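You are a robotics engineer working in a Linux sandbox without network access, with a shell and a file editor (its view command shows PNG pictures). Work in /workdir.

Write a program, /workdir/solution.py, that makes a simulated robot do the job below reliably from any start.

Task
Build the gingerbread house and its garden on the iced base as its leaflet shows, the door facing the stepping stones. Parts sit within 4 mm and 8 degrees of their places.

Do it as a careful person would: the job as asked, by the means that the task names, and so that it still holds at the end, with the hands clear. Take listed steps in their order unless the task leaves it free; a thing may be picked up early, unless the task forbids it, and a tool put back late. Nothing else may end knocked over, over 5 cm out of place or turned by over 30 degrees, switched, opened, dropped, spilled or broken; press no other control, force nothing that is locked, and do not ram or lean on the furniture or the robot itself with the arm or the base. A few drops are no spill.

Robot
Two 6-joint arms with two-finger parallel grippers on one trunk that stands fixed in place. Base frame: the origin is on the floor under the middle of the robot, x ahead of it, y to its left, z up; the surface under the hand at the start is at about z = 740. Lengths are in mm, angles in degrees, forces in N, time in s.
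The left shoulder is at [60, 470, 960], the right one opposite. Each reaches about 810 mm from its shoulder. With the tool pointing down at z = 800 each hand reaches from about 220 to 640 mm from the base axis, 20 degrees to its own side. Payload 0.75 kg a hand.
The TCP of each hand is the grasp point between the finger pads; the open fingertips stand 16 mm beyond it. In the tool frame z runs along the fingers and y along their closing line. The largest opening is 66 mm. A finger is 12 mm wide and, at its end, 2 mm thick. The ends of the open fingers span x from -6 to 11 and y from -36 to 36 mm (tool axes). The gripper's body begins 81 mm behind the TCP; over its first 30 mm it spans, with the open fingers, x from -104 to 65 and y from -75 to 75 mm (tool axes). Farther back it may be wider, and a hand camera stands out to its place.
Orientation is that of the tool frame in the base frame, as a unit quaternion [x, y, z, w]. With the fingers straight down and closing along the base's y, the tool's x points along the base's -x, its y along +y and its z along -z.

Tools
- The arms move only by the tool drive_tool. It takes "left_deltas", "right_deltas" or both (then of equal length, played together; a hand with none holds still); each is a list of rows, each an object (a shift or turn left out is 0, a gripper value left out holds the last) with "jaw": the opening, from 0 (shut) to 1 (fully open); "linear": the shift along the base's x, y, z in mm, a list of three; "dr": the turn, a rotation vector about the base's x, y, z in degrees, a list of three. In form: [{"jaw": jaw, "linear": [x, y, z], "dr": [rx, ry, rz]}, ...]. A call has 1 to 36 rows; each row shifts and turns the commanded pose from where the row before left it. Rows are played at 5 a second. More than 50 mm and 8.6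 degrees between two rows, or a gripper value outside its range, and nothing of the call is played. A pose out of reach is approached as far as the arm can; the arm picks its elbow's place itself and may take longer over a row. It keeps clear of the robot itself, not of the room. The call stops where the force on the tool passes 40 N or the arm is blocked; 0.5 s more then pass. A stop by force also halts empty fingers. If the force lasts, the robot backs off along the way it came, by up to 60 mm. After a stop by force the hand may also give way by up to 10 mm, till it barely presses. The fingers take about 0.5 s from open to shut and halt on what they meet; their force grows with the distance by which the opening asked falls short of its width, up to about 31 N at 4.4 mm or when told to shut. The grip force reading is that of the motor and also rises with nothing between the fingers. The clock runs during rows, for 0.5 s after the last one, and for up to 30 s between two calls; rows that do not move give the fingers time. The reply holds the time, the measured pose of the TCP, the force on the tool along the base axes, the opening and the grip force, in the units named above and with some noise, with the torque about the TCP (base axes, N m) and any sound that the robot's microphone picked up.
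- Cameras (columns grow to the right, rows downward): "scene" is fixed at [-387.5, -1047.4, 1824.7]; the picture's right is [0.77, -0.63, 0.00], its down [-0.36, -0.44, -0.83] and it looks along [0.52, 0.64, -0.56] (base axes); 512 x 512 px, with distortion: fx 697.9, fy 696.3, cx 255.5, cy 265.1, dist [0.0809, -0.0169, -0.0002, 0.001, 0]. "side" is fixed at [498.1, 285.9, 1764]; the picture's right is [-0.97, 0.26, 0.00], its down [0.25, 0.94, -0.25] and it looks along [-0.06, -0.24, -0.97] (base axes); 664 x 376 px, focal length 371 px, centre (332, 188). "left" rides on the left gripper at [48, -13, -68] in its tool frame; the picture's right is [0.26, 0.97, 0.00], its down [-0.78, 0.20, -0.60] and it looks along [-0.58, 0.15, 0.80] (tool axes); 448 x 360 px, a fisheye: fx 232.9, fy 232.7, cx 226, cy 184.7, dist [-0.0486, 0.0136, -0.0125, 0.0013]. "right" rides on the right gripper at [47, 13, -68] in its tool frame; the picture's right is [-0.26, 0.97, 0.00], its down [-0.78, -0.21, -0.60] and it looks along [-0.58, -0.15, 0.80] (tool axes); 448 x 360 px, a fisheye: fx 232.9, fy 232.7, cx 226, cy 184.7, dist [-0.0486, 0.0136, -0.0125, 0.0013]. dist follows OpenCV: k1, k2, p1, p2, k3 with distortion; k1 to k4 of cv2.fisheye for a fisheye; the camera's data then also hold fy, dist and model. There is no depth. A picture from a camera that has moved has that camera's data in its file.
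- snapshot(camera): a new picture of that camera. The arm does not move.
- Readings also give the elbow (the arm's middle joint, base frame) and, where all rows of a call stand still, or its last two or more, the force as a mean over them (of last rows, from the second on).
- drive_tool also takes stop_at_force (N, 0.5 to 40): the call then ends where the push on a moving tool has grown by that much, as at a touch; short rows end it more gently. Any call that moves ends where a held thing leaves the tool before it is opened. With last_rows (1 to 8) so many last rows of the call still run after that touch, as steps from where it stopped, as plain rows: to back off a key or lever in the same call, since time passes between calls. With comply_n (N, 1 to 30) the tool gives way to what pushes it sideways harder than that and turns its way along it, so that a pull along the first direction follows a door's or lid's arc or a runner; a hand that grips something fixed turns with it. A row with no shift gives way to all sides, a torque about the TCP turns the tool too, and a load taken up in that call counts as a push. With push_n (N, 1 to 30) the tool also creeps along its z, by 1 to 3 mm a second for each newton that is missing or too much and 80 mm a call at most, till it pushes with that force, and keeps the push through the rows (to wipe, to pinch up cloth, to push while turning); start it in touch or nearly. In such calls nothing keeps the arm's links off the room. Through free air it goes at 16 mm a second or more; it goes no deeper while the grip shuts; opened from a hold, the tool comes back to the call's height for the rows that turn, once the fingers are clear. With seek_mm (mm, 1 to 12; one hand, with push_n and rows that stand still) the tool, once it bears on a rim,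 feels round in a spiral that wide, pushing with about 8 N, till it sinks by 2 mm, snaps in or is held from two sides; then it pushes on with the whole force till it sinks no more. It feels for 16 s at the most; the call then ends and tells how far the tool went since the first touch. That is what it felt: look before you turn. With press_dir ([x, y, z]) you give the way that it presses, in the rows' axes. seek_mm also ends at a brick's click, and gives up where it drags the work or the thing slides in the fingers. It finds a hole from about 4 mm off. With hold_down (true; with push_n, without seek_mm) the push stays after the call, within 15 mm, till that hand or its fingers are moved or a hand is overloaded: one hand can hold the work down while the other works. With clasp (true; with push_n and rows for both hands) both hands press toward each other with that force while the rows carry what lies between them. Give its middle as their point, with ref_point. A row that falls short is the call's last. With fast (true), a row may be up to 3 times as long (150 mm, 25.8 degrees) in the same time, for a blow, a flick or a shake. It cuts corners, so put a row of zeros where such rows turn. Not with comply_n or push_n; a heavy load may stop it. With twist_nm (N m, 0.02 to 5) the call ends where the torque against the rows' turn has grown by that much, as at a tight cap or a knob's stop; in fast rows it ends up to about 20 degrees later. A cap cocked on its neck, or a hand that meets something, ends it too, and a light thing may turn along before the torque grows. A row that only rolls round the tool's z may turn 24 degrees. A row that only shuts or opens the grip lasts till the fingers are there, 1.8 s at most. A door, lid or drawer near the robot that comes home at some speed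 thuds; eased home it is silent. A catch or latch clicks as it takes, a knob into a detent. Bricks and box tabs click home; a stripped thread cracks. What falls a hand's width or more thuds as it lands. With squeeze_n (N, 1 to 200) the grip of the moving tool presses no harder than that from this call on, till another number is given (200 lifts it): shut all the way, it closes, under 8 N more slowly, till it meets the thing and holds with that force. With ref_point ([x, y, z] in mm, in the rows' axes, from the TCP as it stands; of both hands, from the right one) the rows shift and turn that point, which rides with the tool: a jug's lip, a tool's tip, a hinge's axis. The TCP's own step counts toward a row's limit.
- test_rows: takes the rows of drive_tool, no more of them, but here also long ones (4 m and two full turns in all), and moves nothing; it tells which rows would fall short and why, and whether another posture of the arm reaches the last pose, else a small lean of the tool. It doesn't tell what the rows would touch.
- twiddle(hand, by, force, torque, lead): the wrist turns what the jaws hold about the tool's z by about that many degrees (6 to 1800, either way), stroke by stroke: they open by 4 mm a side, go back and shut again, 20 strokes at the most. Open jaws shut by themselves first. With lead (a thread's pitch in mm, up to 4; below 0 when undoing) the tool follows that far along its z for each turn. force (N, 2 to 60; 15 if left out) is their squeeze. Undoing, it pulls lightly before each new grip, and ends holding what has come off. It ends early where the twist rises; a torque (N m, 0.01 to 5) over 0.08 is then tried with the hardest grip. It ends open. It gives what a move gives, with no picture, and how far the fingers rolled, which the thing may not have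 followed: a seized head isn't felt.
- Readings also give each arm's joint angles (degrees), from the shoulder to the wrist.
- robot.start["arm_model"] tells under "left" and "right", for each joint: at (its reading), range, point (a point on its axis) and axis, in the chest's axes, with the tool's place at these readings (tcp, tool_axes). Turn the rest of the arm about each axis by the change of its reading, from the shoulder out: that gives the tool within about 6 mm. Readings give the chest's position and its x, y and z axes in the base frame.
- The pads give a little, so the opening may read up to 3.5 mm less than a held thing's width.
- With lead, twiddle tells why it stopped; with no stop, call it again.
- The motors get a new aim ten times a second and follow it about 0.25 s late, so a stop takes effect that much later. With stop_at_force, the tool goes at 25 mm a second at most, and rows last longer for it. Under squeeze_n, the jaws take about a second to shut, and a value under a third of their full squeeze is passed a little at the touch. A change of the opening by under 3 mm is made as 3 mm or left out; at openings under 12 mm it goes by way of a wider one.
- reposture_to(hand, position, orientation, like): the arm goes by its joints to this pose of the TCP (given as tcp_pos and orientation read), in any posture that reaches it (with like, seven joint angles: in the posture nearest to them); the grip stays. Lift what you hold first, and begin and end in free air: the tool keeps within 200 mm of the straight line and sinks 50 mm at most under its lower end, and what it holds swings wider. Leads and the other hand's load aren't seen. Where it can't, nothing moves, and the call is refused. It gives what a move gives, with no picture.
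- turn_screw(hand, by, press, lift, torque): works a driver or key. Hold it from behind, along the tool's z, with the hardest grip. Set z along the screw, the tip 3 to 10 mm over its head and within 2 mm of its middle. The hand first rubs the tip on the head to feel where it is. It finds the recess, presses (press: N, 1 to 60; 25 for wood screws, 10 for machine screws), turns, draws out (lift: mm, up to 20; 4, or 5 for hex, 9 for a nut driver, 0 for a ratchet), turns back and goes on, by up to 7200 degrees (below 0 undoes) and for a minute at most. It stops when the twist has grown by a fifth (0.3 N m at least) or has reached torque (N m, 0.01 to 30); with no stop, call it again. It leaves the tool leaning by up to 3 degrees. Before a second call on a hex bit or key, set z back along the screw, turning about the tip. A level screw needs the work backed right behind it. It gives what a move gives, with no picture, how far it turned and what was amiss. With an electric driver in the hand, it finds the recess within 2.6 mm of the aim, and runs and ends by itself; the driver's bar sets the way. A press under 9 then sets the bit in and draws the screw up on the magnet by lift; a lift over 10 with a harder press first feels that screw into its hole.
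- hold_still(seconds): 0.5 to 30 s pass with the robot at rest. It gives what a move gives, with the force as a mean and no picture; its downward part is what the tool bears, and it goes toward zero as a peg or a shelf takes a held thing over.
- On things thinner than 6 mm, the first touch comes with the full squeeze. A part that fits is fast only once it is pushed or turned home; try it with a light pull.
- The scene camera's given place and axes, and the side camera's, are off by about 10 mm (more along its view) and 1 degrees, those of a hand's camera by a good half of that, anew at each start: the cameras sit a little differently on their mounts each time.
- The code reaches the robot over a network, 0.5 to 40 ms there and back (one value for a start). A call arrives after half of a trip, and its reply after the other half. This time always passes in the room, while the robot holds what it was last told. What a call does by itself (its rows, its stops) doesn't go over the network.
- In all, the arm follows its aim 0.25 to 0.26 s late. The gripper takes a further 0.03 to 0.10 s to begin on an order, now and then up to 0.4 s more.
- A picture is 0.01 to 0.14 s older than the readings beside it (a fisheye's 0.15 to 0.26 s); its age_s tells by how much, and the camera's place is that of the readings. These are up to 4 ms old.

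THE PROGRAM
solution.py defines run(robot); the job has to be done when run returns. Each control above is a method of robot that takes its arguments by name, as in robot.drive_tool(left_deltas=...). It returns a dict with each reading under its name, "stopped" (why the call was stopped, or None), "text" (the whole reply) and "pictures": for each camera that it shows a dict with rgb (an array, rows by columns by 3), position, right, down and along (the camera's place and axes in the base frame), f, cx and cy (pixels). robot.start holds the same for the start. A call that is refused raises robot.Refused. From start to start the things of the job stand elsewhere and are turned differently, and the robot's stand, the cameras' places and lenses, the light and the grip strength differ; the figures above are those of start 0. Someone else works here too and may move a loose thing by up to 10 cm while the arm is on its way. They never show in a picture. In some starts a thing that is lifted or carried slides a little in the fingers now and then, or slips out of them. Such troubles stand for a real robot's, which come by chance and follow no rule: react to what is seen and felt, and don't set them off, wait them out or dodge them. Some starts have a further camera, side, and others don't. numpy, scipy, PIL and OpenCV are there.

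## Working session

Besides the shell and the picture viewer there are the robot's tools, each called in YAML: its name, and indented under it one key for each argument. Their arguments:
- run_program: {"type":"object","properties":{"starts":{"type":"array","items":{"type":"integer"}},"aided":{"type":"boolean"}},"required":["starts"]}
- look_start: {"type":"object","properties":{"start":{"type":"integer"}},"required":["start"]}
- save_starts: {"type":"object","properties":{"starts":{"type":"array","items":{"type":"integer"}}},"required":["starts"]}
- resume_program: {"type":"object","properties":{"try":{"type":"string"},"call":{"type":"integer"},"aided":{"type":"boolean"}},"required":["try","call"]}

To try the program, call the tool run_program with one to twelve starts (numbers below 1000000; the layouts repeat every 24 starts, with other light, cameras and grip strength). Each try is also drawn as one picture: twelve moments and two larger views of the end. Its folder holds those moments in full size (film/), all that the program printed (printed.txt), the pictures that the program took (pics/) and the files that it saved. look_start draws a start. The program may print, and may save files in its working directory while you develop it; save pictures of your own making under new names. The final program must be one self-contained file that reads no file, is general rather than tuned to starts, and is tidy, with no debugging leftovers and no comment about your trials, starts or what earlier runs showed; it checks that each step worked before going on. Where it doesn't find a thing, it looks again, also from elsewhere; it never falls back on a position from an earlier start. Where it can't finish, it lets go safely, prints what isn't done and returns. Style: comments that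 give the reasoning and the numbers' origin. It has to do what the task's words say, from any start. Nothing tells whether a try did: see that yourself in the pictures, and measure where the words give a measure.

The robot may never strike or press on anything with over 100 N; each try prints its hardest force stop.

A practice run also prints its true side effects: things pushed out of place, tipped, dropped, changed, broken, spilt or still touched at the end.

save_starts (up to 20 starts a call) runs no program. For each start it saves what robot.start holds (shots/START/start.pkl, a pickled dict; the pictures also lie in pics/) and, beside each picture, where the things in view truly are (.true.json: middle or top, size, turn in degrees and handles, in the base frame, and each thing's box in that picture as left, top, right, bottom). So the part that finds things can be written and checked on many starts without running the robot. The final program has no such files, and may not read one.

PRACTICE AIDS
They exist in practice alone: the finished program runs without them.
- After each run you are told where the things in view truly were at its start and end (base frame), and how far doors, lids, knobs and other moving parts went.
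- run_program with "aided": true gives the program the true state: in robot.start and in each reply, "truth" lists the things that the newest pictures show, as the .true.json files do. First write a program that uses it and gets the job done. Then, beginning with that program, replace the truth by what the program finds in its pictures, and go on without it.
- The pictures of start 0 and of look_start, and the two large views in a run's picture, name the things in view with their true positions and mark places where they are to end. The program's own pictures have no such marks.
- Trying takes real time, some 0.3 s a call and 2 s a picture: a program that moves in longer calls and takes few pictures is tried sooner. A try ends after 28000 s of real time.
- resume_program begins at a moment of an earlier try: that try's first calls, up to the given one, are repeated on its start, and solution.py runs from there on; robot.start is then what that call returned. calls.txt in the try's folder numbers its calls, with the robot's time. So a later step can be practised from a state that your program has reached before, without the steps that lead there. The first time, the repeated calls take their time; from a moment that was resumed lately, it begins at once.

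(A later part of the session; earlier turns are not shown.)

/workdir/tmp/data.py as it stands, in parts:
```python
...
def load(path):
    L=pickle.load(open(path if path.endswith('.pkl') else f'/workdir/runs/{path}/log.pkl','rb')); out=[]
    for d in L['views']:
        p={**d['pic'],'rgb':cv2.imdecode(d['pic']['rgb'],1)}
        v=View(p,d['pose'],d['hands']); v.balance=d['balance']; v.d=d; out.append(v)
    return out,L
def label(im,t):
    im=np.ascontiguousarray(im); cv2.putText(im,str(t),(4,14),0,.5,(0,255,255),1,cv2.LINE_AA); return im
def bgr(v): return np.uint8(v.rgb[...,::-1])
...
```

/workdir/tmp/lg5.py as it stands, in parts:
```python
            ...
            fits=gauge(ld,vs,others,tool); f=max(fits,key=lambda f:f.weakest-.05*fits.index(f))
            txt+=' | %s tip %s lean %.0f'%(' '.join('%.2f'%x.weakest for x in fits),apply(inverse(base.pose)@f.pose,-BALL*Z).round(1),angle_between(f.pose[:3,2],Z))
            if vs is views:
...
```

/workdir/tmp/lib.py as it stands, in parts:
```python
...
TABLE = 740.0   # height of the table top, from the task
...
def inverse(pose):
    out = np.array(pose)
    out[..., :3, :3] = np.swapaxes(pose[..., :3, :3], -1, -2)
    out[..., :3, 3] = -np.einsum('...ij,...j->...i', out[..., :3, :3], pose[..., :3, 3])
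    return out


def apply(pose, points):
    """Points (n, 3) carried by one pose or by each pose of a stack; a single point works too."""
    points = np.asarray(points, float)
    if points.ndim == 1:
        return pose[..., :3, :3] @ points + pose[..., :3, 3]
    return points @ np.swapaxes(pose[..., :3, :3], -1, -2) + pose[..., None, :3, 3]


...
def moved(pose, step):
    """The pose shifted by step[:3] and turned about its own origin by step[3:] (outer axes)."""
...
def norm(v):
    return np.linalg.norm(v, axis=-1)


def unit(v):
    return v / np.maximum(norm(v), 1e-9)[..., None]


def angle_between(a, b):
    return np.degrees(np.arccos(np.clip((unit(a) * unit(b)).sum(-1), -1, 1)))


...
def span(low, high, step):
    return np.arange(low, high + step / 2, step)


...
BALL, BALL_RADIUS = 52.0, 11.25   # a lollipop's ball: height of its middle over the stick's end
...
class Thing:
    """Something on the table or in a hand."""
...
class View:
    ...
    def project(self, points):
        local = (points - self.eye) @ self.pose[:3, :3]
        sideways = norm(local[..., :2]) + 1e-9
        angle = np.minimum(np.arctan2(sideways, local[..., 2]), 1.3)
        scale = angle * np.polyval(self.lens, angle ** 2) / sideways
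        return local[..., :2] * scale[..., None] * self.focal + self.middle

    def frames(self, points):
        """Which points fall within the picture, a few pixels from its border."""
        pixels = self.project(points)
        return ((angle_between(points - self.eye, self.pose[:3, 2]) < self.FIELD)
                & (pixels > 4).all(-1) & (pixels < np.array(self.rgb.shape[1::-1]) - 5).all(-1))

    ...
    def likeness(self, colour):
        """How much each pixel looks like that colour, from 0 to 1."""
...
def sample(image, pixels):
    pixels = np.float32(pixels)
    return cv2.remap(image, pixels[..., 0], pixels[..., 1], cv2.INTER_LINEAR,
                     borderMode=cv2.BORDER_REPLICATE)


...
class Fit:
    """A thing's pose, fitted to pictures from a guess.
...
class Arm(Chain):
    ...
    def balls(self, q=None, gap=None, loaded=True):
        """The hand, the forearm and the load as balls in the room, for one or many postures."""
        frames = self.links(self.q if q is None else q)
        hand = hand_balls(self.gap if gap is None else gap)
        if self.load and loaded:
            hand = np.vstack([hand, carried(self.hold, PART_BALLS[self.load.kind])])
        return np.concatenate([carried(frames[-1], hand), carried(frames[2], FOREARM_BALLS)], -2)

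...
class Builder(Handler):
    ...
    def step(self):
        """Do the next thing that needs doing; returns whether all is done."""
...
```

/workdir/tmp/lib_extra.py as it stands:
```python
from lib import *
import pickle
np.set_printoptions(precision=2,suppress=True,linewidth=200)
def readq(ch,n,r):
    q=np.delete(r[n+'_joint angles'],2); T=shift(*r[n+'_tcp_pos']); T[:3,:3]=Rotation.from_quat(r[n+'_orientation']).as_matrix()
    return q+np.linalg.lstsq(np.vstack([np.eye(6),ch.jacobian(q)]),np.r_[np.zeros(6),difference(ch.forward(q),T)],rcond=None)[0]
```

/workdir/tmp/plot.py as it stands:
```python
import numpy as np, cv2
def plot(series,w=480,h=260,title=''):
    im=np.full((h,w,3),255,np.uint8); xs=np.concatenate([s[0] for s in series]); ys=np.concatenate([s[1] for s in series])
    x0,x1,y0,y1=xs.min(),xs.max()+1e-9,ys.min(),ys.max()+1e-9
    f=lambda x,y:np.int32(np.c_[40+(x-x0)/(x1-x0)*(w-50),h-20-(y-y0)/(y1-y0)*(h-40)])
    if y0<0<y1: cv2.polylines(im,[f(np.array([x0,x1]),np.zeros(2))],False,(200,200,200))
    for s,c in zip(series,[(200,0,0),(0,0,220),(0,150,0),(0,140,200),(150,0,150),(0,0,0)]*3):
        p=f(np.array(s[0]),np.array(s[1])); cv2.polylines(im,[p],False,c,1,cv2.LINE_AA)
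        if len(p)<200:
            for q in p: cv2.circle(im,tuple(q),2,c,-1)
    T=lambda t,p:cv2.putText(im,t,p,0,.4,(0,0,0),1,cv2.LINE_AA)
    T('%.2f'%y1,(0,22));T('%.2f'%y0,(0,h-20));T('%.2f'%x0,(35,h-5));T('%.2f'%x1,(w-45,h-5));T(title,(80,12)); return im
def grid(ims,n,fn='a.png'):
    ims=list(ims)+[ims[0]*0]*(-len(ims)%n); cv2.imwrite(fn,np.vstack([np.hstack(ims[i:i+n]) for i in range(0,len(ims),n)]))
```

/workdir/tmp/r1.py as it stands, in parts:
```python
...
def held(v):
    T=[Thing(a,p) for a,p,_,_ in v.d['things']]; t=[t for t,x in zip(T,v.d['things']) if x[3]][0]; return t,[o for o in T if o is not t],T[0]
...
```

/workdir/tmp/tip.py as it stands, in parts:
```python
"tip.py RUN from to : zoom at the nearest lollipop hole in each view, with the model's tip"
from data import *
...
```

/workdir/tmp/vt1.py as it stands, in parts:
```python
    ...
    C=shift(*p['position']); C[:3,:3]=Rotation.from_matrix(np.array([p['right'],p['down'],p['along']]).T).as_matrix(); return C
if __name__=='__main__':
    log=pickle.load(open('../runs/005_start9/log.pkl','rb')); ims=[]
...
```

View /workdir/tmp/a.png

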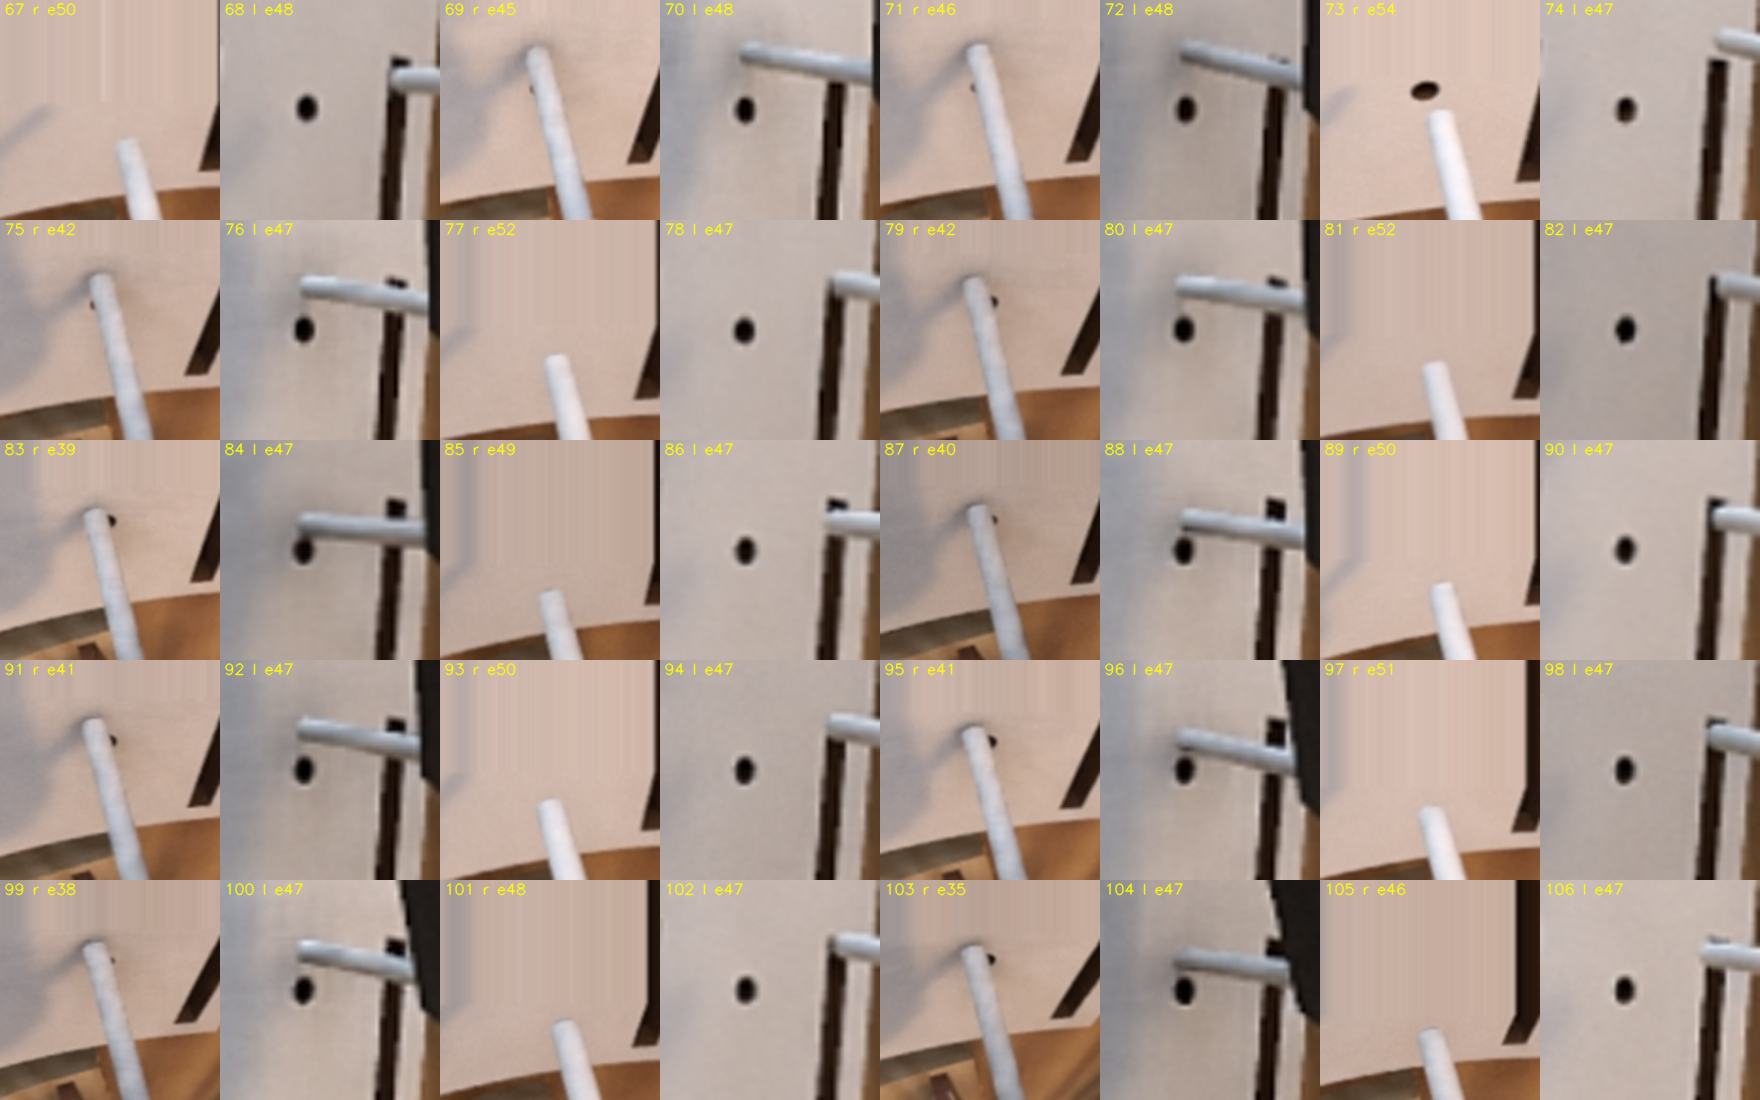

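```bash
cd /workdir/tmp; cat sv.py vt1.py | head -70; cat > sk.py <<'E'
"offline two-view stick estimator"
from sv import *
import sys,time
STICK=2.3
def stick_scores(view,balls,ways,top):
    s=np.r_[span(14,50,2),span(54,60,2)]; w=np.where(s<BALL,1.0,-1.5)
    pts=balls[:,None]+s[:,None]*ways[:,None]
    px=view.project(pts)
    side=unit(np.cross(ways[:,None],pts-view.eye))
    out=view.project(pts+STICK*side)-px
    if 'logs' not in view.maps: view.maps['logs']=np.log(cv2.GaussianBlur(view.rgb,(0,0),0.6)+20)
    L=view.maps['logs']; u=unit(out)
    c=[norm(sample(L,px+k*(out+u))-sample(L,px+k*(out-u))) for k in(1,-1)]
    e=np.sqrt(np.prod([x/(x+C0) for x in c],axis=0))
    pale=sample(view.likeness('paper'),px)
    seen=view.frames(pts)&(pts[...,2]>top)
    return ((e*np.minimum(2*pale,1)-CH)*seen)@w/19
C0=0.12; CH=0.2
def find_stick(views,ball,way,top):
    rnd=np.random.default_rng(0)
    ways=unit(rnd.normal(size=(6000,3))); ways=np.vstack([ways,unit(way+0.15*rnd.normal(size=(1500,3)))]); sh=0*ways
    for sp in (0.05,0.025,0.012,0.006,None):
        parts=np.array([stick_scores(v,ball+sh,ways,top) for v in views])
        sc=parts.sum(0)-0.01*(sh**2).sum(1)-np.minimum(angle_between(ways,way),40)*0.003
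        best=np.argsort(-sc)[:16]
        if sp is None: break
        pick=np.r_[best,rnd.choice(best,500)]; d=rnd.normal(size=(2,len(pick),3)); d[:,:16]=0
        ds=d[1]*sp*15
        sh=sh[pick]+ds; ways=unit(ways[pick]+sp*d[0]-ds/40)
    return ball+sh[best[0]],ways[best[0]],parts[:,best[0]]
def pairs(V):
    "(own view index, views, things) for each look at a held lollipop"
    for i,v in enumerate(V):
        T=v.d['things']; held=[t for t in T if t[0]=='lollipop' and t[3]]
        if not held: continue
        tool=v.d['pose']@inverse(v.d['mount'])
        if norm(tool[:3,3]-held[0][1][:3,3])>30: continue
        vs=[v]
        if i+1<len(V) and V[i+1].d['arm']!=v.d['arm'] and V[i+1].d['t']-v.d['t']<2.5: vs.append(V[i+1])
        yield i,vs,T,held[0][1],tool
def sight(vs,T):
    things=[Thing(a,p) for a,p,_,h in T]; base=things[0]
    for v in vs:
        f=Fit('base',base.pose,[v],[.7,.7,.7,.15,.15,.15],things[1:]); v.pose=base.pose@inverse(f.pose)@v.pose
    return base,[t for t,x in zip(things,T) if not x[3]]
BALLE={'glaze':HELD_LOLLIPOP['glaze']}
def tile(v,ball,way,base,txt):
    tip=ball+BALL*way; P=ball+34*way; r=int(32*233/norm(v.eye-P)); n=200; k=n/(2*r)
    p=v.project(P[None])[0]; im=cv2.resize(cv2.getRectSubPix(bgr(v),(2*r,2*r),(float(p[0]),float(p[1]))),(n,n),interpolation=cv2.INTER_CUBIC)
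    side=unit(np.cross(way,P-v.eye))
    for q in v.project(np.array([ball+s*way+j*STICK*side for s in(14,26,38,50) for j in(1,-1)]+[tip])):
        cv2.circle(im,tuple(np.int32(((q-p)*k+n/2-.5)*16)),20,(255,0,255),-1,cv2.LINE_AA,4)
    return label(im,txt)
if __name__=='__main__':
  ims=[]
  for a in sys.argv[1:]:
    run,lo,hi,st=(a.split(':')+['0','999','1'][a.count(':'):]); V,L=load(run)
    for i,vs,T,pose,tool in [p for p in pairs(V) if int(lo)<=p[0]<=int(hi)][::int(st)]:
        base,others=sight(vs,T); t0=time.time()
        f=Fit('lollipop',pose,vs[:1],[1.5,1,1.5,.01,.01,.01],others,moved(tool,(pose-tool)[:3,3]),BALLE)
        ball,way,parts=find_stick(vs,f.pose[:3,3],-pose[:3,2],TABLE+18)
        tip=apply(inverse(base.pose),ball+BALL*way); hole=min(([x,-52,18] for x in(-85,2)),key=lambda h:norm(tip-h))
        print(run[-3:],i,'ball m%.2f'%f.match,f.step[:3].round(1),(ball-f.pose[:3,3]).round(1),'sc',parts,'turn %.0f'%angle_between(way,-pose[:3,2]),'lean %.0f'%angle_between(way,-Z),'tip',(tip-hole).round(1),'%.1fs'%(time.time()-t0))
        for j,v in enumerate(vs): ims.append(tile(v,ball,way,base,'%s %d %.2f'%(run[-3:],i+j,parts[j])))
  while len(ims)%9: ims.append(0*ims[0])
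  cv2.imwrite('a.png',np.vstack([np.hstack(ims[i:i+9]) for i in range(0,len(ims),9)]))
E
python3 sk.py 032_start112:65:107
```

```text
"sv.py RUN_startK i j k ... : views with the believed things drawn in"
from data import *
import sys
def overlay(v,k=2,kinds=None,things=None):
    im=cv2.resize(bgr(v),None,fx=k,fy=k,interpolation=cv2.INTER_CUBIC)
    T=things or [Thing(a,p) for a,p,_,_ in v.d['things']]
    for t in T:
        if t.kind=='leaflet' or (kinds and t.kind not in kinds): continue
        for c in EDGES[t.kind]:
            tr=Trace(v,c,EDGES[t.kind][c],t,t.pose,[o for o in T if o is not t])
            for p in tr.pixels: cv2.circle(im,(int((p[0]+.5)*k*16-8),int((p[1]+.5)*k*16-8)),16,(255,0,0) if t.kind in HOLDERS else (0,255,0),-1,cv2.LINE_AA,4)
    return im
def crop(v,im,P,k,r):
    p=(v.project(np.array([P],float))[0]+.5)*k; return cv2.getRectSubPix(im,(2*r,2*r),(float(p[0]),float(p[1])))
def sheet(ims,cols,path='/workdir/tmp/a.png'):
    while len(ims)%cols: ims.append(ims[0]*0)
    cv2.imwrite(path,np.vstack([np.hstack(ims[i:i+cols]) for i in range(0,len(ims),cols)]))
if __name__=='__main__':
    V,L=load(sys.argv[1]); a=sys.argv[2:]; z=0
    if a[0].startswith('z'): z=float(a.pop(0)[1:])
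    ims=[]
    for i in map(int,a):
        v=V[i]
        if z:
            im=overlay(v,z); held=[Thing(a,p) for a,p,_,h in v.d['things'] if h]
            P=held[0].centre if held else apply(v.pose@inverse(v.d['mount']),[0,0,45])
            im=crop(v,im,P,z,240)
        else: im=overlay(v,1.5)
        ims.append(label(im,'%d %s'%(i,v.d['arm'])))
    sheet(ims,min(len(ims),3 if z else 2))
from lib_extra import *
import time, json
from plot import grid as tile
def draw(view,things,others=(),k=1,hands=False):
    im=cv2.resize(np.uint8(view.rgb[...,::-1]),None,fx=k,fy=k,interpolation=cv2.INTER_CUBIC)
    if hands:
        for b in view.hands:
            p=view.project(b[None,:3])[0]; r=233*np.arcsin(min(1,b[3]/norm(b[:3]-view.eye))); cv2.circle(im,tuple(np.int32((p+.5)*k)),int(r*k),(255,120,0),1)
    for t in things:
        for c in EDGES[t.kind]:
            tr=Trace(view,c,EDGES[t.kind][c],t,t.pose,[o for o in others if o is not t])
            if not len(tr.pixels): continue
            off,sure=tr.offsets(1.5)
            for p,o,s in zip(tr.pixels,off,sure): cv2.circle(im,tuple(np.int32(((p+.5)*k-.5)*8)),4*k,(0,255,0) if s>.3 and abs(o)<1 else (255,0,255),-1,cv2.LINE_AA,3)
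    return im
def campose(p):
    C=shift(*p['position']); C[:3,:3]=Rotation.from_matrix(np.array([p['right'],p['down'],p['along']]).T).as_matrix(); return C
if __name__=='__main__':
    log=pickle.load(open('../runs/005_start9/log.pkl','rb')); ims=[]
    for l in log[::6]:
        n=l['hand']; ch=Chain(n); T=ch.forward(readq(ch,n,l['read'])); B=hand_balls(l['read'][n+'_finger_gap'])[:2*len(FINGER)]
        v=View(l['pic'],campose(l['pic']),np.c_[apply(T,B[:,:3]),B[:,3]])
        t0=time.time(); P=sweep('base',flat(0,0,0),[v],count=1); t1=time.time()
        f=Fit('base',P[0],[v],[8,8,12,4,4,2]); t2=time.time()
        print(n,P[0][:2,3],round(yaw_of(P[0])),f.step,f.count,round(f.match,2),f.doubt,round(t1-t0,2),round(t2-t1,2))
        ims.append(draw(v,[Thing('base',f.pose)],hands=len(ims)%4==0))
    tile(ims,4)
112 65 ball m0.96 [ 0.1 -0.4  0.8] [ 0.2 -0.1  0.2] sc [0.65] turn 1 lean 81 tip [229.3 156.7   7.4] 0.2s
112 66 ball m0.75 [-0.5 -0.8  1.5] [-0.4  0.2  0.1] sc [0.63] turn 0 lean 1 tip [-0.9  0.3 24.3] 0.2s
112 67 ball m0.70 [-0.4 -0.3  0.5] [-0.2 -2.   0.3] sc [0.58 0.68] turn 4 lean 4 tip [ 6.  -0.1 23.6] 0.3s
112 69 ball m0.64 [-0.2 -0.  -0.1] [ 0.2 -1.2 -0.7] sc [0.4  0.45] turn 12 lean 12 tip [12.4  2.  -1.7] 0.3s
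112 71 ball m0.56 [-0.4  0.  -0.6] [ 0.7 -1.  -0.4] sc [0.41 0.44] turn 15 lean 15 tip [12.6  2.3 -1.3] 0.3s
112 73 ball m0.61 [ 0.6 -0.3 -0.8] [-0.4 -1.7  1.1] sc [0.51 0.65] turn 14 lean 16 tip [15.7  2.  27.2] 0.3s
112 75 ball m0.69 [-0.7 -0.1 -0.3] [ 0.  -0.6  0.3] sc [0.42 0.41] turn 12 lean 12 tip [ 9.9  1.5 -0. ] 0.3s
112 77 ball m0.68 [0.7 0.3 0.2] [-0.4 -2.1  0.2] sc [0.55 0.66] turn 9 lean 11 tip [10.2  2.1 25.8] 0.3s
112 79 ball m0.59 [-0.7 -0.1 -0.3] [-0.1 -0.3 -0.3] sc [0.42 0.43] turn 13 lean 12 tip [ 9.7  3.2 -0.4] 0.3s
112 81 ball m0.64 [0.1 0.1 0.5] [-0.4 -2.1  0.5] sc [0.56 0.65] turn 17 lean 12 tip [10.3  3.1 27.9] 0.3s
112 83 ball m0.80 [-0.4  0.1 -1.5] [-0.4 -0.6 -1. ] sc [0.43 0.47] turn 5 lean 5 tip [ 4.4  1.9 -1.2] 0.3s
112 85 ball m0.67 [ 0.3 -0.3  1.2] [-0.6 -1.2  0.1] sc [0.59 0.67] turn 4 lean 6 tip [ 5.5  2.6 25.1] 0.4s
112 87 ball m0.73 [-0.8 -0.5  0.7] [-0.  -1.2 -1. ] sc [0.43 0.46] turn 7 lean 7 tip [ 5.2  1.1 -1.4] 0.4s
112 89 ball m0.78 [ 0.1 -0.4  1.1] [-0.4 -1.2 -0.4] sc [0.56 0.68] turn 11 lean 8 tip [ 6.5  0.9 24.8] 0.4s
112 91 ball m0.69 [-0.9 -0.4  0.4] [-0.2 -1.2 -0.1] sc [0.44 0.41] turn 11 lean 11 tip [ 9.4  2.4 -0.2] 0.4s
112 93 ball m0.77 [-0.  -0.1  1.5] [-0.7 -1.1  0.8] sc [0.57 0.63] turn 9 lean 11 tip [ 8.9  3.5 26.2] 0.3s
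112 95 ball m0.82 [-0.7 -0.  -0.5] [ 0.3 -0.9 -0.3] sc [0.46 0.4 ] turn 10 lean 10 tip [ 5.4  2.5 -0.1] 0.3s
112 97 ball m0.81 [ 0.2 -0.1  1.2] [-0.1 -1.2 -0. ] sc [0.58 0.63] turn 10 lean 12 tip [ 6.9  3.  25.9] 0.3s
112 99 ball m0.73 [-0.8 -0.2  0.9] [ 0.1 -1.3  0.2] sc [0.45 0.42] turn 10 lean 9 tip [7.6 2.  0.2] 0.3s
112 101 ball m0.86 [-0.2 -0.1  1.4] [ 0.1 -1.   0.1] sc [0.57 0.59] turn 10 lean 13 tip [10.   1.6 26.2] 0.3s
112 103 ball m0.68 [-1.7 -0.4  0.6] [-0.2 -1.3 -0.3] sc [0.44 0.37] turn 8 lean 8 tip [ 5.6  3.2 -0. ] 0.5s
112 105 ball m0.85 [ 0.8  0.7 -0.1] [ 0.4 -2.  -0.6] sc [0.56 0.62] turn 7 lean 8 tip [ 7.   3.5 24.3] 0.3s
112 107 ball m0.73 [-0.2  0.3 -1.3] [ 0.2 -0.6 -0.4] sc [0.45 0.39] turn 6 lean 6 tip [ 4.7  1.5 -0.2] 0.3s
```

View /workdir/tmp/a.png

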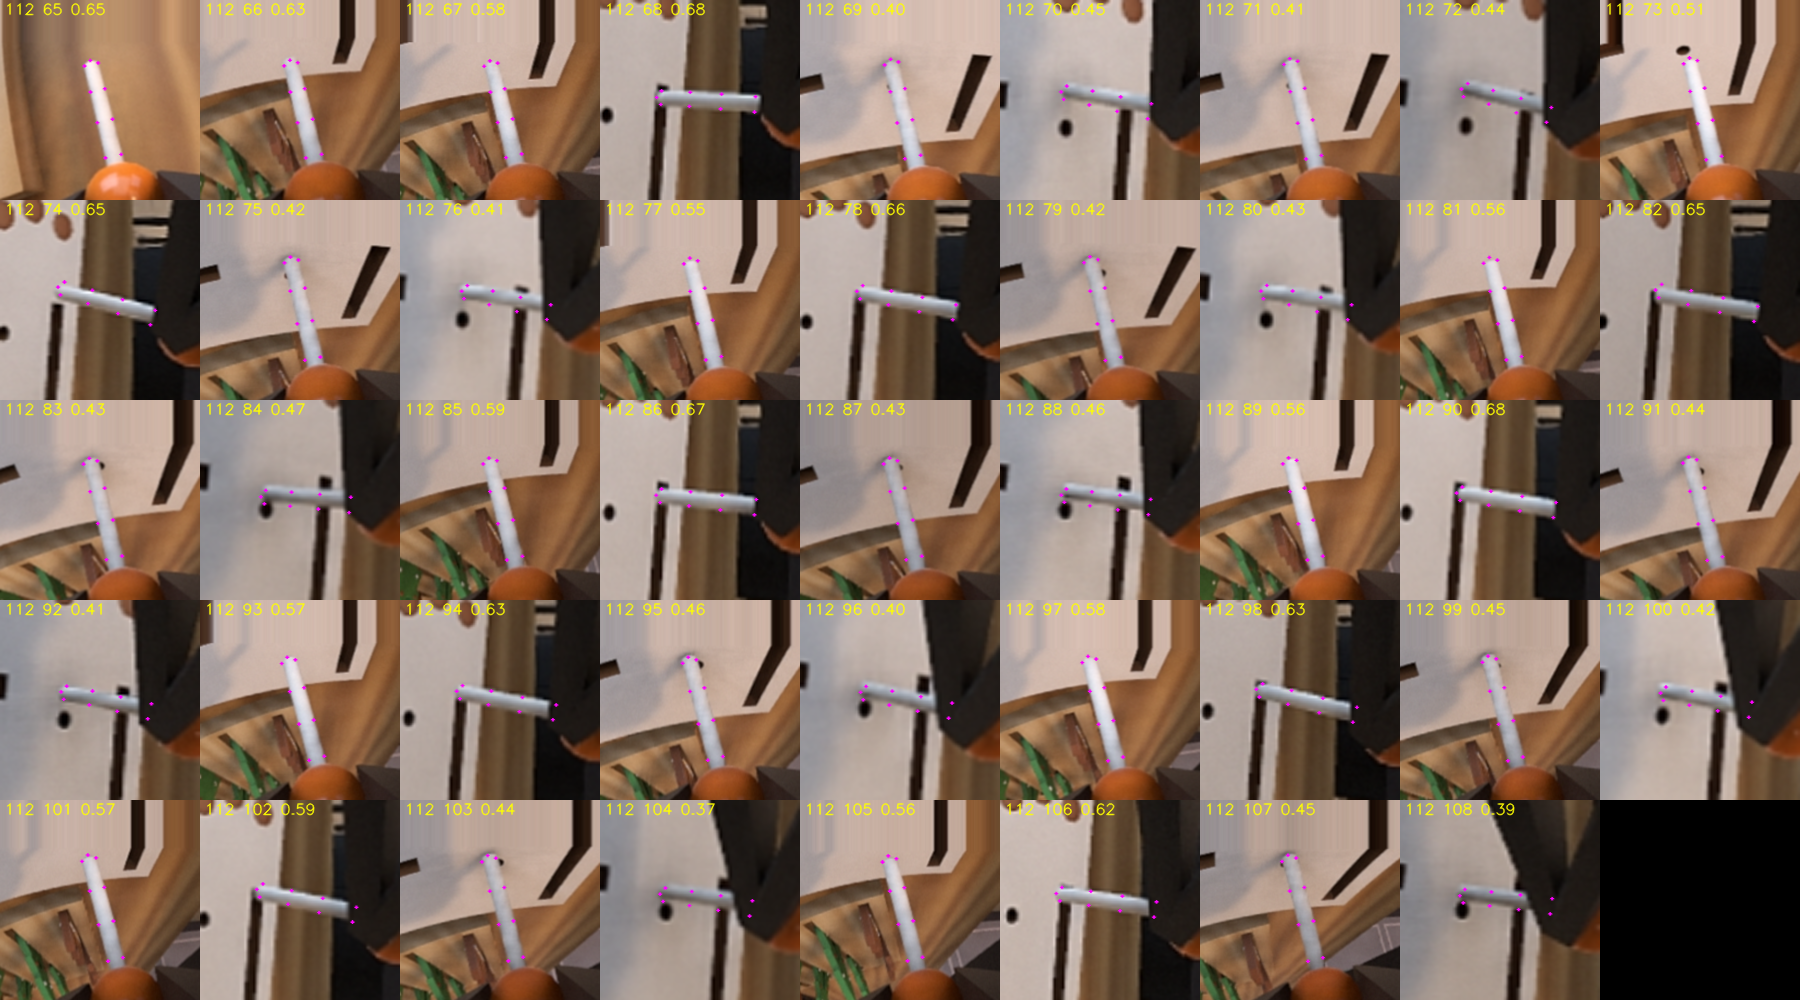

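```bash
cd /workdir/tmp; python3 sk.py 032_start114:70:97 032_start117:0:999:3 032_start120:0:999:4 032_start122:0:999:5 | cut -c1-150
```

```text
114 71 ball m1.00 [0.2 0.4 0.8] [ 0.1 -0.2  0.3] sc [0.69] turn 1 lean 81 tip [ 33.6 -93.9   9.3] 0.2s
114 72 ball m0.90 [-2.5 -0.2  1.5] [0.4 1.  0. ] sc [0.57] turn 2 lean 2 tip [-2.3  0.6 24.9] 0.2s
114 73 ball m0.96 [-0.3 -0.3  0.5] [-0.5  1.3  0.2] sc [0.54 0.53] turn 1 lean 1 tip [-0.5  0.2 24.7] 0.6s
114 75 ball m0.76 [ 0.9  0.2 -1.1] [-0.4 -0.9 -0.4] sc [0.48] turn 3 lean 3 tip [-0.5 -2.2 23.9] 0.2s
114 76 ball m0.75 [ 0.  -0.2 -0.5] [-0.6  1.  -0.3] sc [0.47 0.55] turn 21 lean 21 tip [ -4.3 -19.2  28.3] 0.3s
114 78 ball m1.00 [-0.2 -0.1  0.7] [-0.7  0.5  0. ] sc [0.4  0.57] turn 24 lean 24 tip [ -8.  -20.1   0.2] 0.3s
114 80 ball m0.93 [-0.  -0.1  0.1] [-0.5  1.   0.6] sc [0.41 0.57] turn 25 lean 25 tip [ -7.2 -19.    0.6] 0.3s
114 82 ball m0.94 [ 0.6  0.1 -1.4] [-0.8  0.6  0.5] sc [0.47 0.58] turn 23 lean 23 tip [ -8.6 -18.   28.3] 0.3s
114 84 ball m0.64 [-0.3  0.4  0.3] [-1.1  0.6  0.1] sc [0.42 0.59] turn 22 lean 22 tip [ -5.7 -18.8   0.3] 0.3s
114 86 ball m0.77 [-0.2  0.1 -0.2] [-0.8  0.6  0.6] sc [0.41 0.57] turn 25 lean 25 tip [ -6.1 -19.9   0.3] 0.3s
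114 88 ball m0.97 [ 0.1 -0.4 -0.3] [1.1 0.4 0.3] sc [0.49 0.65] turn 29 lean 29 tip [ -6.1 -21.7  30.3] 0.3s
114 90 ball m0.85 [-0.1 -0.1 -0.2] [-1.2 -0.   0.2] sc [0.51 0.57] turn 41 lean 41 tip [ -9.5 -33.9   9.2] 0.3s
114 92 ball m0.85 [0.3 0.  0.1] [-0.  -0.3 -0.3] sc [0.5  0.57] turn 43 lean 43 tip [-10.6 -34.2   5.3] 0.3s
114 94 ball m1.00 [-0.   0.  -0.3] [ 0.6 -0.3 -0.2] sc [0.44 0.58] turn 46 lean 46 tip [-10.8 -33.8   1.3] 0.3s
117 36 ball m1.00 [-0.5  0.1  0.7] [ 0.  -0.7  0.1] sc [0.57] turn 1 lean 81 tip [ 137.2 -105.7    5.3] 0.2s
117 60 ball m0.99 [ 0.5 -0.7  0.7] [-0.  -0.   0.1] sc [0.67] turn 0 lean 0 tip [ 0.8 -1.1 25.7] 0.2s
117 65 ball m0.73 [-0.  -0.1  0.8] [-0.3 -0.5  0.3] sc [0.62 0.62] turn 3 lean 8 tip [ 5.5  2.7 19.3] 0.3s
117 71 ball m0.64 [-0.5  0.3  0.5] [-0.9 -1.9  0.1] sc [0.48 0.56] turn 14 lean 14 tip [13.  -3.4 -0.5] 0.3s
117 77 ball m0.68 [ 1.  -0.  -0.6] [-0.1  0.4 -0. ] sc [0.64 0.61] turn 10 lean 10 tip [ 8.1 -1.8 24.6] 0.3s
117 83 ball m0.63 [-0.4 -0.1 -0.1] [ 0.2  0.1 -0.4] sc [0.49 0.55] turn 15 lean 15 tip [11.4 -3.1 -0.5] 0.3s
117 89 ball m0.75 [-1.1 -0.2  1.2] [-0.4 -1.  -0.1] sc [0.49 0.55] turn 27 lean 27 tip [18.3 -5.4 -0.7] 0.3s
117 95 ball m0.67 [-0.5 -0.6  1.5] [-0.2 -1.  -0.1] sc [0.48 0.58] turn 27 lean 27 tip [24.3 -6.8  0.8] 0.3s
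117 101 ball m0.59 [ 0.3 -1.2  0.6] [ 0.1 -0.3 -0.3] sc [0.5  0.56] turn 23 lean 23 tip [16.9 -5.4 -1.1] 0.4s
117 107 ball m0.90 [-1.1 -0.1  1.2] [-0.2 -0.9  0. ] sc [0.52 0.5 ] turn 26 lean 25 tip [20.8 -5.8  3.1] 0.3s
117 113 ball m0.87 [-0.5  0.1  0.8] [ 0.  -0.7  0.6] sc [0.61 0.49] turn 147 lean 147 tip [28.  -2.9 93.6] 0.3s
117 119 ball m0.81 [-2.4  0.2  1. ] [ 0.1 -0.1 -0. ] sc [0.69] turn 0 lean 80 tip [217.6  27.2   5.8] 0.2s
117 124 ball m0.83 [-0.6 -0.1  1.4] [-0.2  1.  -0. ] sc [0.6  0.42] turn 2 lean 2 tip [-0.9  0.7 25.6] 0.3s
117 130 ball m0.82 [-0.2 -0.2  0.1] [-0.  -0.6  0.2] sc [0.41 0.29] turn 0 lean 0 tip [  0.    0.2 -15. ] 0.3s
117 138 ball m0.94 [-0.7  0.2  0.7] [-0.1  0.3  1. ] sc [0.49 0.6 ] turn 4 lean 5 tip [ 4.3  0.2 25.4] 0.3s
117 144 ball m0.97 [-0.8 -0.4 -0. ] [ 0.4 -0.3  0.8] sc [0.37 0.54] turn 11 lean 11 tip [7.  2.6 0.6] 0.4s
117 150 ball m0.84 [ 0.7  0.3 -0.7] [0.2 0.7 0.6] sc [0.49 0.66] turn 11 lean 12 tip [ 9.8  3.9 26.6] 0.4s
117 156 ball m0.87 [ 0.7  0.1 -1.3] [-0.1  0.1  0. ] sc [0.48 0.61] turn 12 lean 14 tip [ 9.1  3.7 26.3] 0.3s
117 162 ball m0.99 [ 0.7  0.  -1. ] [-0.5  1.  -0.6] sc [0.53 0.64] turn 16 lean 17 tip [13.   4.  25.9] 0.3s
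117 168 ball m0.79 [-0.   0.1  0.5] [ 0.  -0.7 -0.1] sc [0.55 0.66] turn 23 lean 21 tip [12.9  7.4 28.7] 0.3s
117 174 ball m0.67 [1.2 0.8 0.2] [ 0.4  0.3 -0. ] sc [0.54 0.68] turn 21 lean 22 tip [11.3  7.8 26.6] 0.4s
117 180 ball m0.63 [-0.3 -0.3 -0. ] [ 0.1 -0.4  0.1] sc [0.45 0.52] turn 7 lean 6 tip [ 4.5  3.6 -0.1] 0.3s
117 188 ball m0.89 [0.6 0.1 3.1] [-0.6 -0.3  0.3] sc [0.63] turn 0 lean 80 tip [161.2  20.1   5.9] 0.2s
117 192 ball m0.75 [-1.4  0.2  0.8] [ 0.6 -0.9  0.9] sc [0.25 0.49] turn 0 lean 0 tip [-0.4  0.4 -3.3] 0.3s
117 198 ball m0.73 [ 0.5  0.2 -0.6] [ 0.3 -1.1  0.3] sc [0.55 0.65] turn 57 lean 3 tip [-0.1 -1.4 30.3] 0.4s
117 205 ball m0.72 [ 1.4 -0.6  0.1] [-0.1  0.2 -0. ] sc [0.5] turn 2 lean 2 tip [ 1.  -0.2 22.7] 0.2s
117 210 ball m0.75 [-0.7 -0.2  0.9] [ 0.2 -0.3  0.9] sc [0.18 0.39] turn 1 lean 1 tip [-1.2 -0.3 -8.5] 0.3s
117 216 ball m0.93 [ 0.5  0.8 -4. ] [ 1.1 -0.1  0.3] sc [0.66] turn 64 lean 71 tip [215.3   3.1   3.3] 0.2s
117 232 ball m0.86 [-0.7 -0.1  0.7] [0.1 0.3 0.3] sc [0.36 0.48] turn 14 lean 14 tip [9.3 3.8 0.4] 0.4s
117 238 ball m0.90 [-0.7 -0.1 -0.7] [ 0.6 -0.3 -0.5] sc [0.34 0.51] turn 21 lean 20 tip [12.1  5.  -0.7] 0.4s
117 244 ball m0.62 [-1.9 -0.2  1.7] [ 0.6 -0.3 -0. ] sc [0.37 0.46] turn 27 lean 27 tip [18.1  9.8 -0.2] 0.4s
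117 250 ball m0.75 [-0.  -1.   1.5] [-0.6 -0.1 -1.2] sc [0.3  0.47] turn 44 lean 44 tip [34.3  7.6  7.4] 0.5s
120 61 ball m0.85 [-1.4  0.6 -0.8] [ 0.3 -0.2  0.3] sc [0.55] turn 8 lean 16 tip [-11.7 297.9  10.3] 0.2s
120 67 ball m0.82 [-0.2 -0.3  0.1] [ 0.4  0.2 -0.2] sc [0.39 0.31] turn 2 lean 2 tip [-1.1 -2.4 -9.5] 0.3s
120 77 ball m0.79 [ 0.8 -0.1 -1.8] [ 0.   0.4 -0.3] sc [0.56 0.29] turn 2 lean 2 tip [ 0.4 -0.3 24.1] 0.3s
120 85 ball m0.89 [-0.1 -0.  -0.1] [ 0.4  0.7 -0.4] sc [0.32 0.1 ] turn 4 lean 4 tip [-1.9 -4.3 -3.4] 0.3s
120 93 ball m0.93 [-0.4  0.   0.5] [-0.2  0.5 -0.9] sc [0.33 0.08] turn 1 lean 1 tip [-2.2 -1.8 -5.5] 0.3s
120 101 ball m0.86 [-0.8 -0.2  1.1] [0.8 0.3 0.1] sc [0.2  0.52] turn 126 lean 125 tip [-15.9  37.6  79.5] 0.3s
120 109 ball m0.93 [-0.3  0.3  0. ] [-0.2  0.3 -1.2] sc [0.31 0.06] turn 1 lean 2 tip [-2.5 -2.6 -4.9] 0.3s
120 117 ball m0.77 [ 0.7 -0.2 -0.7] [ 0.  -0.7 -0.2] sc [0.42 0.  ] turn 10 lean 12 tip [ -5.1 -10.9  27.6] 0.3s
120 125 ball m0.87 [-0.8  0.   1.2] [ 0.2  0.2 -0.1] sc [0.33 0.05] turn 1 lean 1 tip [-2.  -1.5 -3.5] 0.3s
120 133 ball m1.00 [ 0.1  0.1 -0.2] [0.7 0.7 0.2] sc [0.27 0.08] turn 2 lean 2 tip [-2.  -3.8 -4.2] 0.3s
120 141 ball m0.92 [-0.5  0.2  0.6] [ 0.6 -1.7 -1.4] sc [0.56 0.18] turn 85 lean 85 tip [47.7 -1.6 36.9] 0.3s
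120 149 ball m0.92 [-0.5  0.1  0.9] [ 0.5 -1.8 -1.4] sc [0.52 0.21] turn 87 lean 87 tip [48.4 -1.  37.3] 0.3s
120 171 ball m0.94 [ 0.1  0.3 -0.2] [-0.8 -0.2 -1.3] sc [0.52 0.59] turn 13 lean 13 tip [13.   1.9 26.1] 0.3s
122 57 ball m1.00 [-0.  -0.3  1.2] [0.1 0.2 0.4] sc [0.69] turn 3 lean 82 tip [ -34.5 -247.3    2.8] 0.2s
122 65 ball m0.79 [ 0.2 -0.2  0.1] [-0.6 -0.3 -0.8] sc [0.2  0.21] turn 1 lean 1 tip [ -0.2  -0.8 -16. ] 0.3s
122 75 ball m0.97 [-0.2 -0.4  0.2] [ 0.1 -0.2 -0.8] sc [0.39 0.44] turn 3 lean 5 tip [-2.1 -1.  25.4] 0.3s
122 85 ball m0.91 [-0.4  0.2  0.4] [-0.2  0.1 -0.7] sc [0.32 0.44] turn 3 lean 3 tip [-1.8 -1.6 -2. ] 0.3s
122 95 ball m0.91 [ 0.4 -0.2 -0.7] [ 0.2 -0.7 -0.7] sc [0.38 0.46] turn 9 lean 5 tip [-4.6  0.4 27.5] 0.3s
122 105 ball m0.79 [-0.4  0.5 -0.8] [-0.2 -0.1 -0.6] sc [0.33 0.33] turn 4 lean 4 tip [-3.5  0.1 -1.2] 0.3s
122 129 ball m0.93 [ 1.2 -0.3  0. ] [-0.1 -0.1  0. ] sc [0.55] turn 2 lean 3 tip [-2.1  3.6 22.7] 0.2s
122 142 ball m0.89 [-0.2 -0.2 -0.2] [ 0.1 -0.2  0.3] sc [0.67] turn 0 lean 81 tip [-176.6 -394.9    2.8] 0.2s
122 150 ball m0.66 [ 0.6  0.7 -2. ] [-1.  -0.4  0.5] sc [0.5  0.44] turn 16 lean 14 tip [-3.6 11.3 26.9] 0.3s
122 160 ball m0.88 [-0.1  0.1  0.2] [-1.1 -0.6  0.7] sc [0.43 0.58] turn 29 lean 29 tip [-9.2 24.5  0.3] 0.3s
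122 170 ball m0.92 [-0.1 -0.2  0.2] [-0.  -0.   0.2] sc [0.39 0.55] turn 46 lean 46 tip [-14.   34.3   0.8] 0.3s
122 207 ball m0.91 [ 0.1 -0.3  0.4] [ 0.   0.  -0.6] sc [0.49 0.34] turn 3 lean 22 tip [-6.  18.8 25.6] 0.3s
122 217 ball m0.89 [-0.4  0.1  0.2] [-0.  -1.  -0.4] sc [0.31 0.21] turn 6 lean 5 tip [  1.3   0.8 -13.9] 0.4s
```

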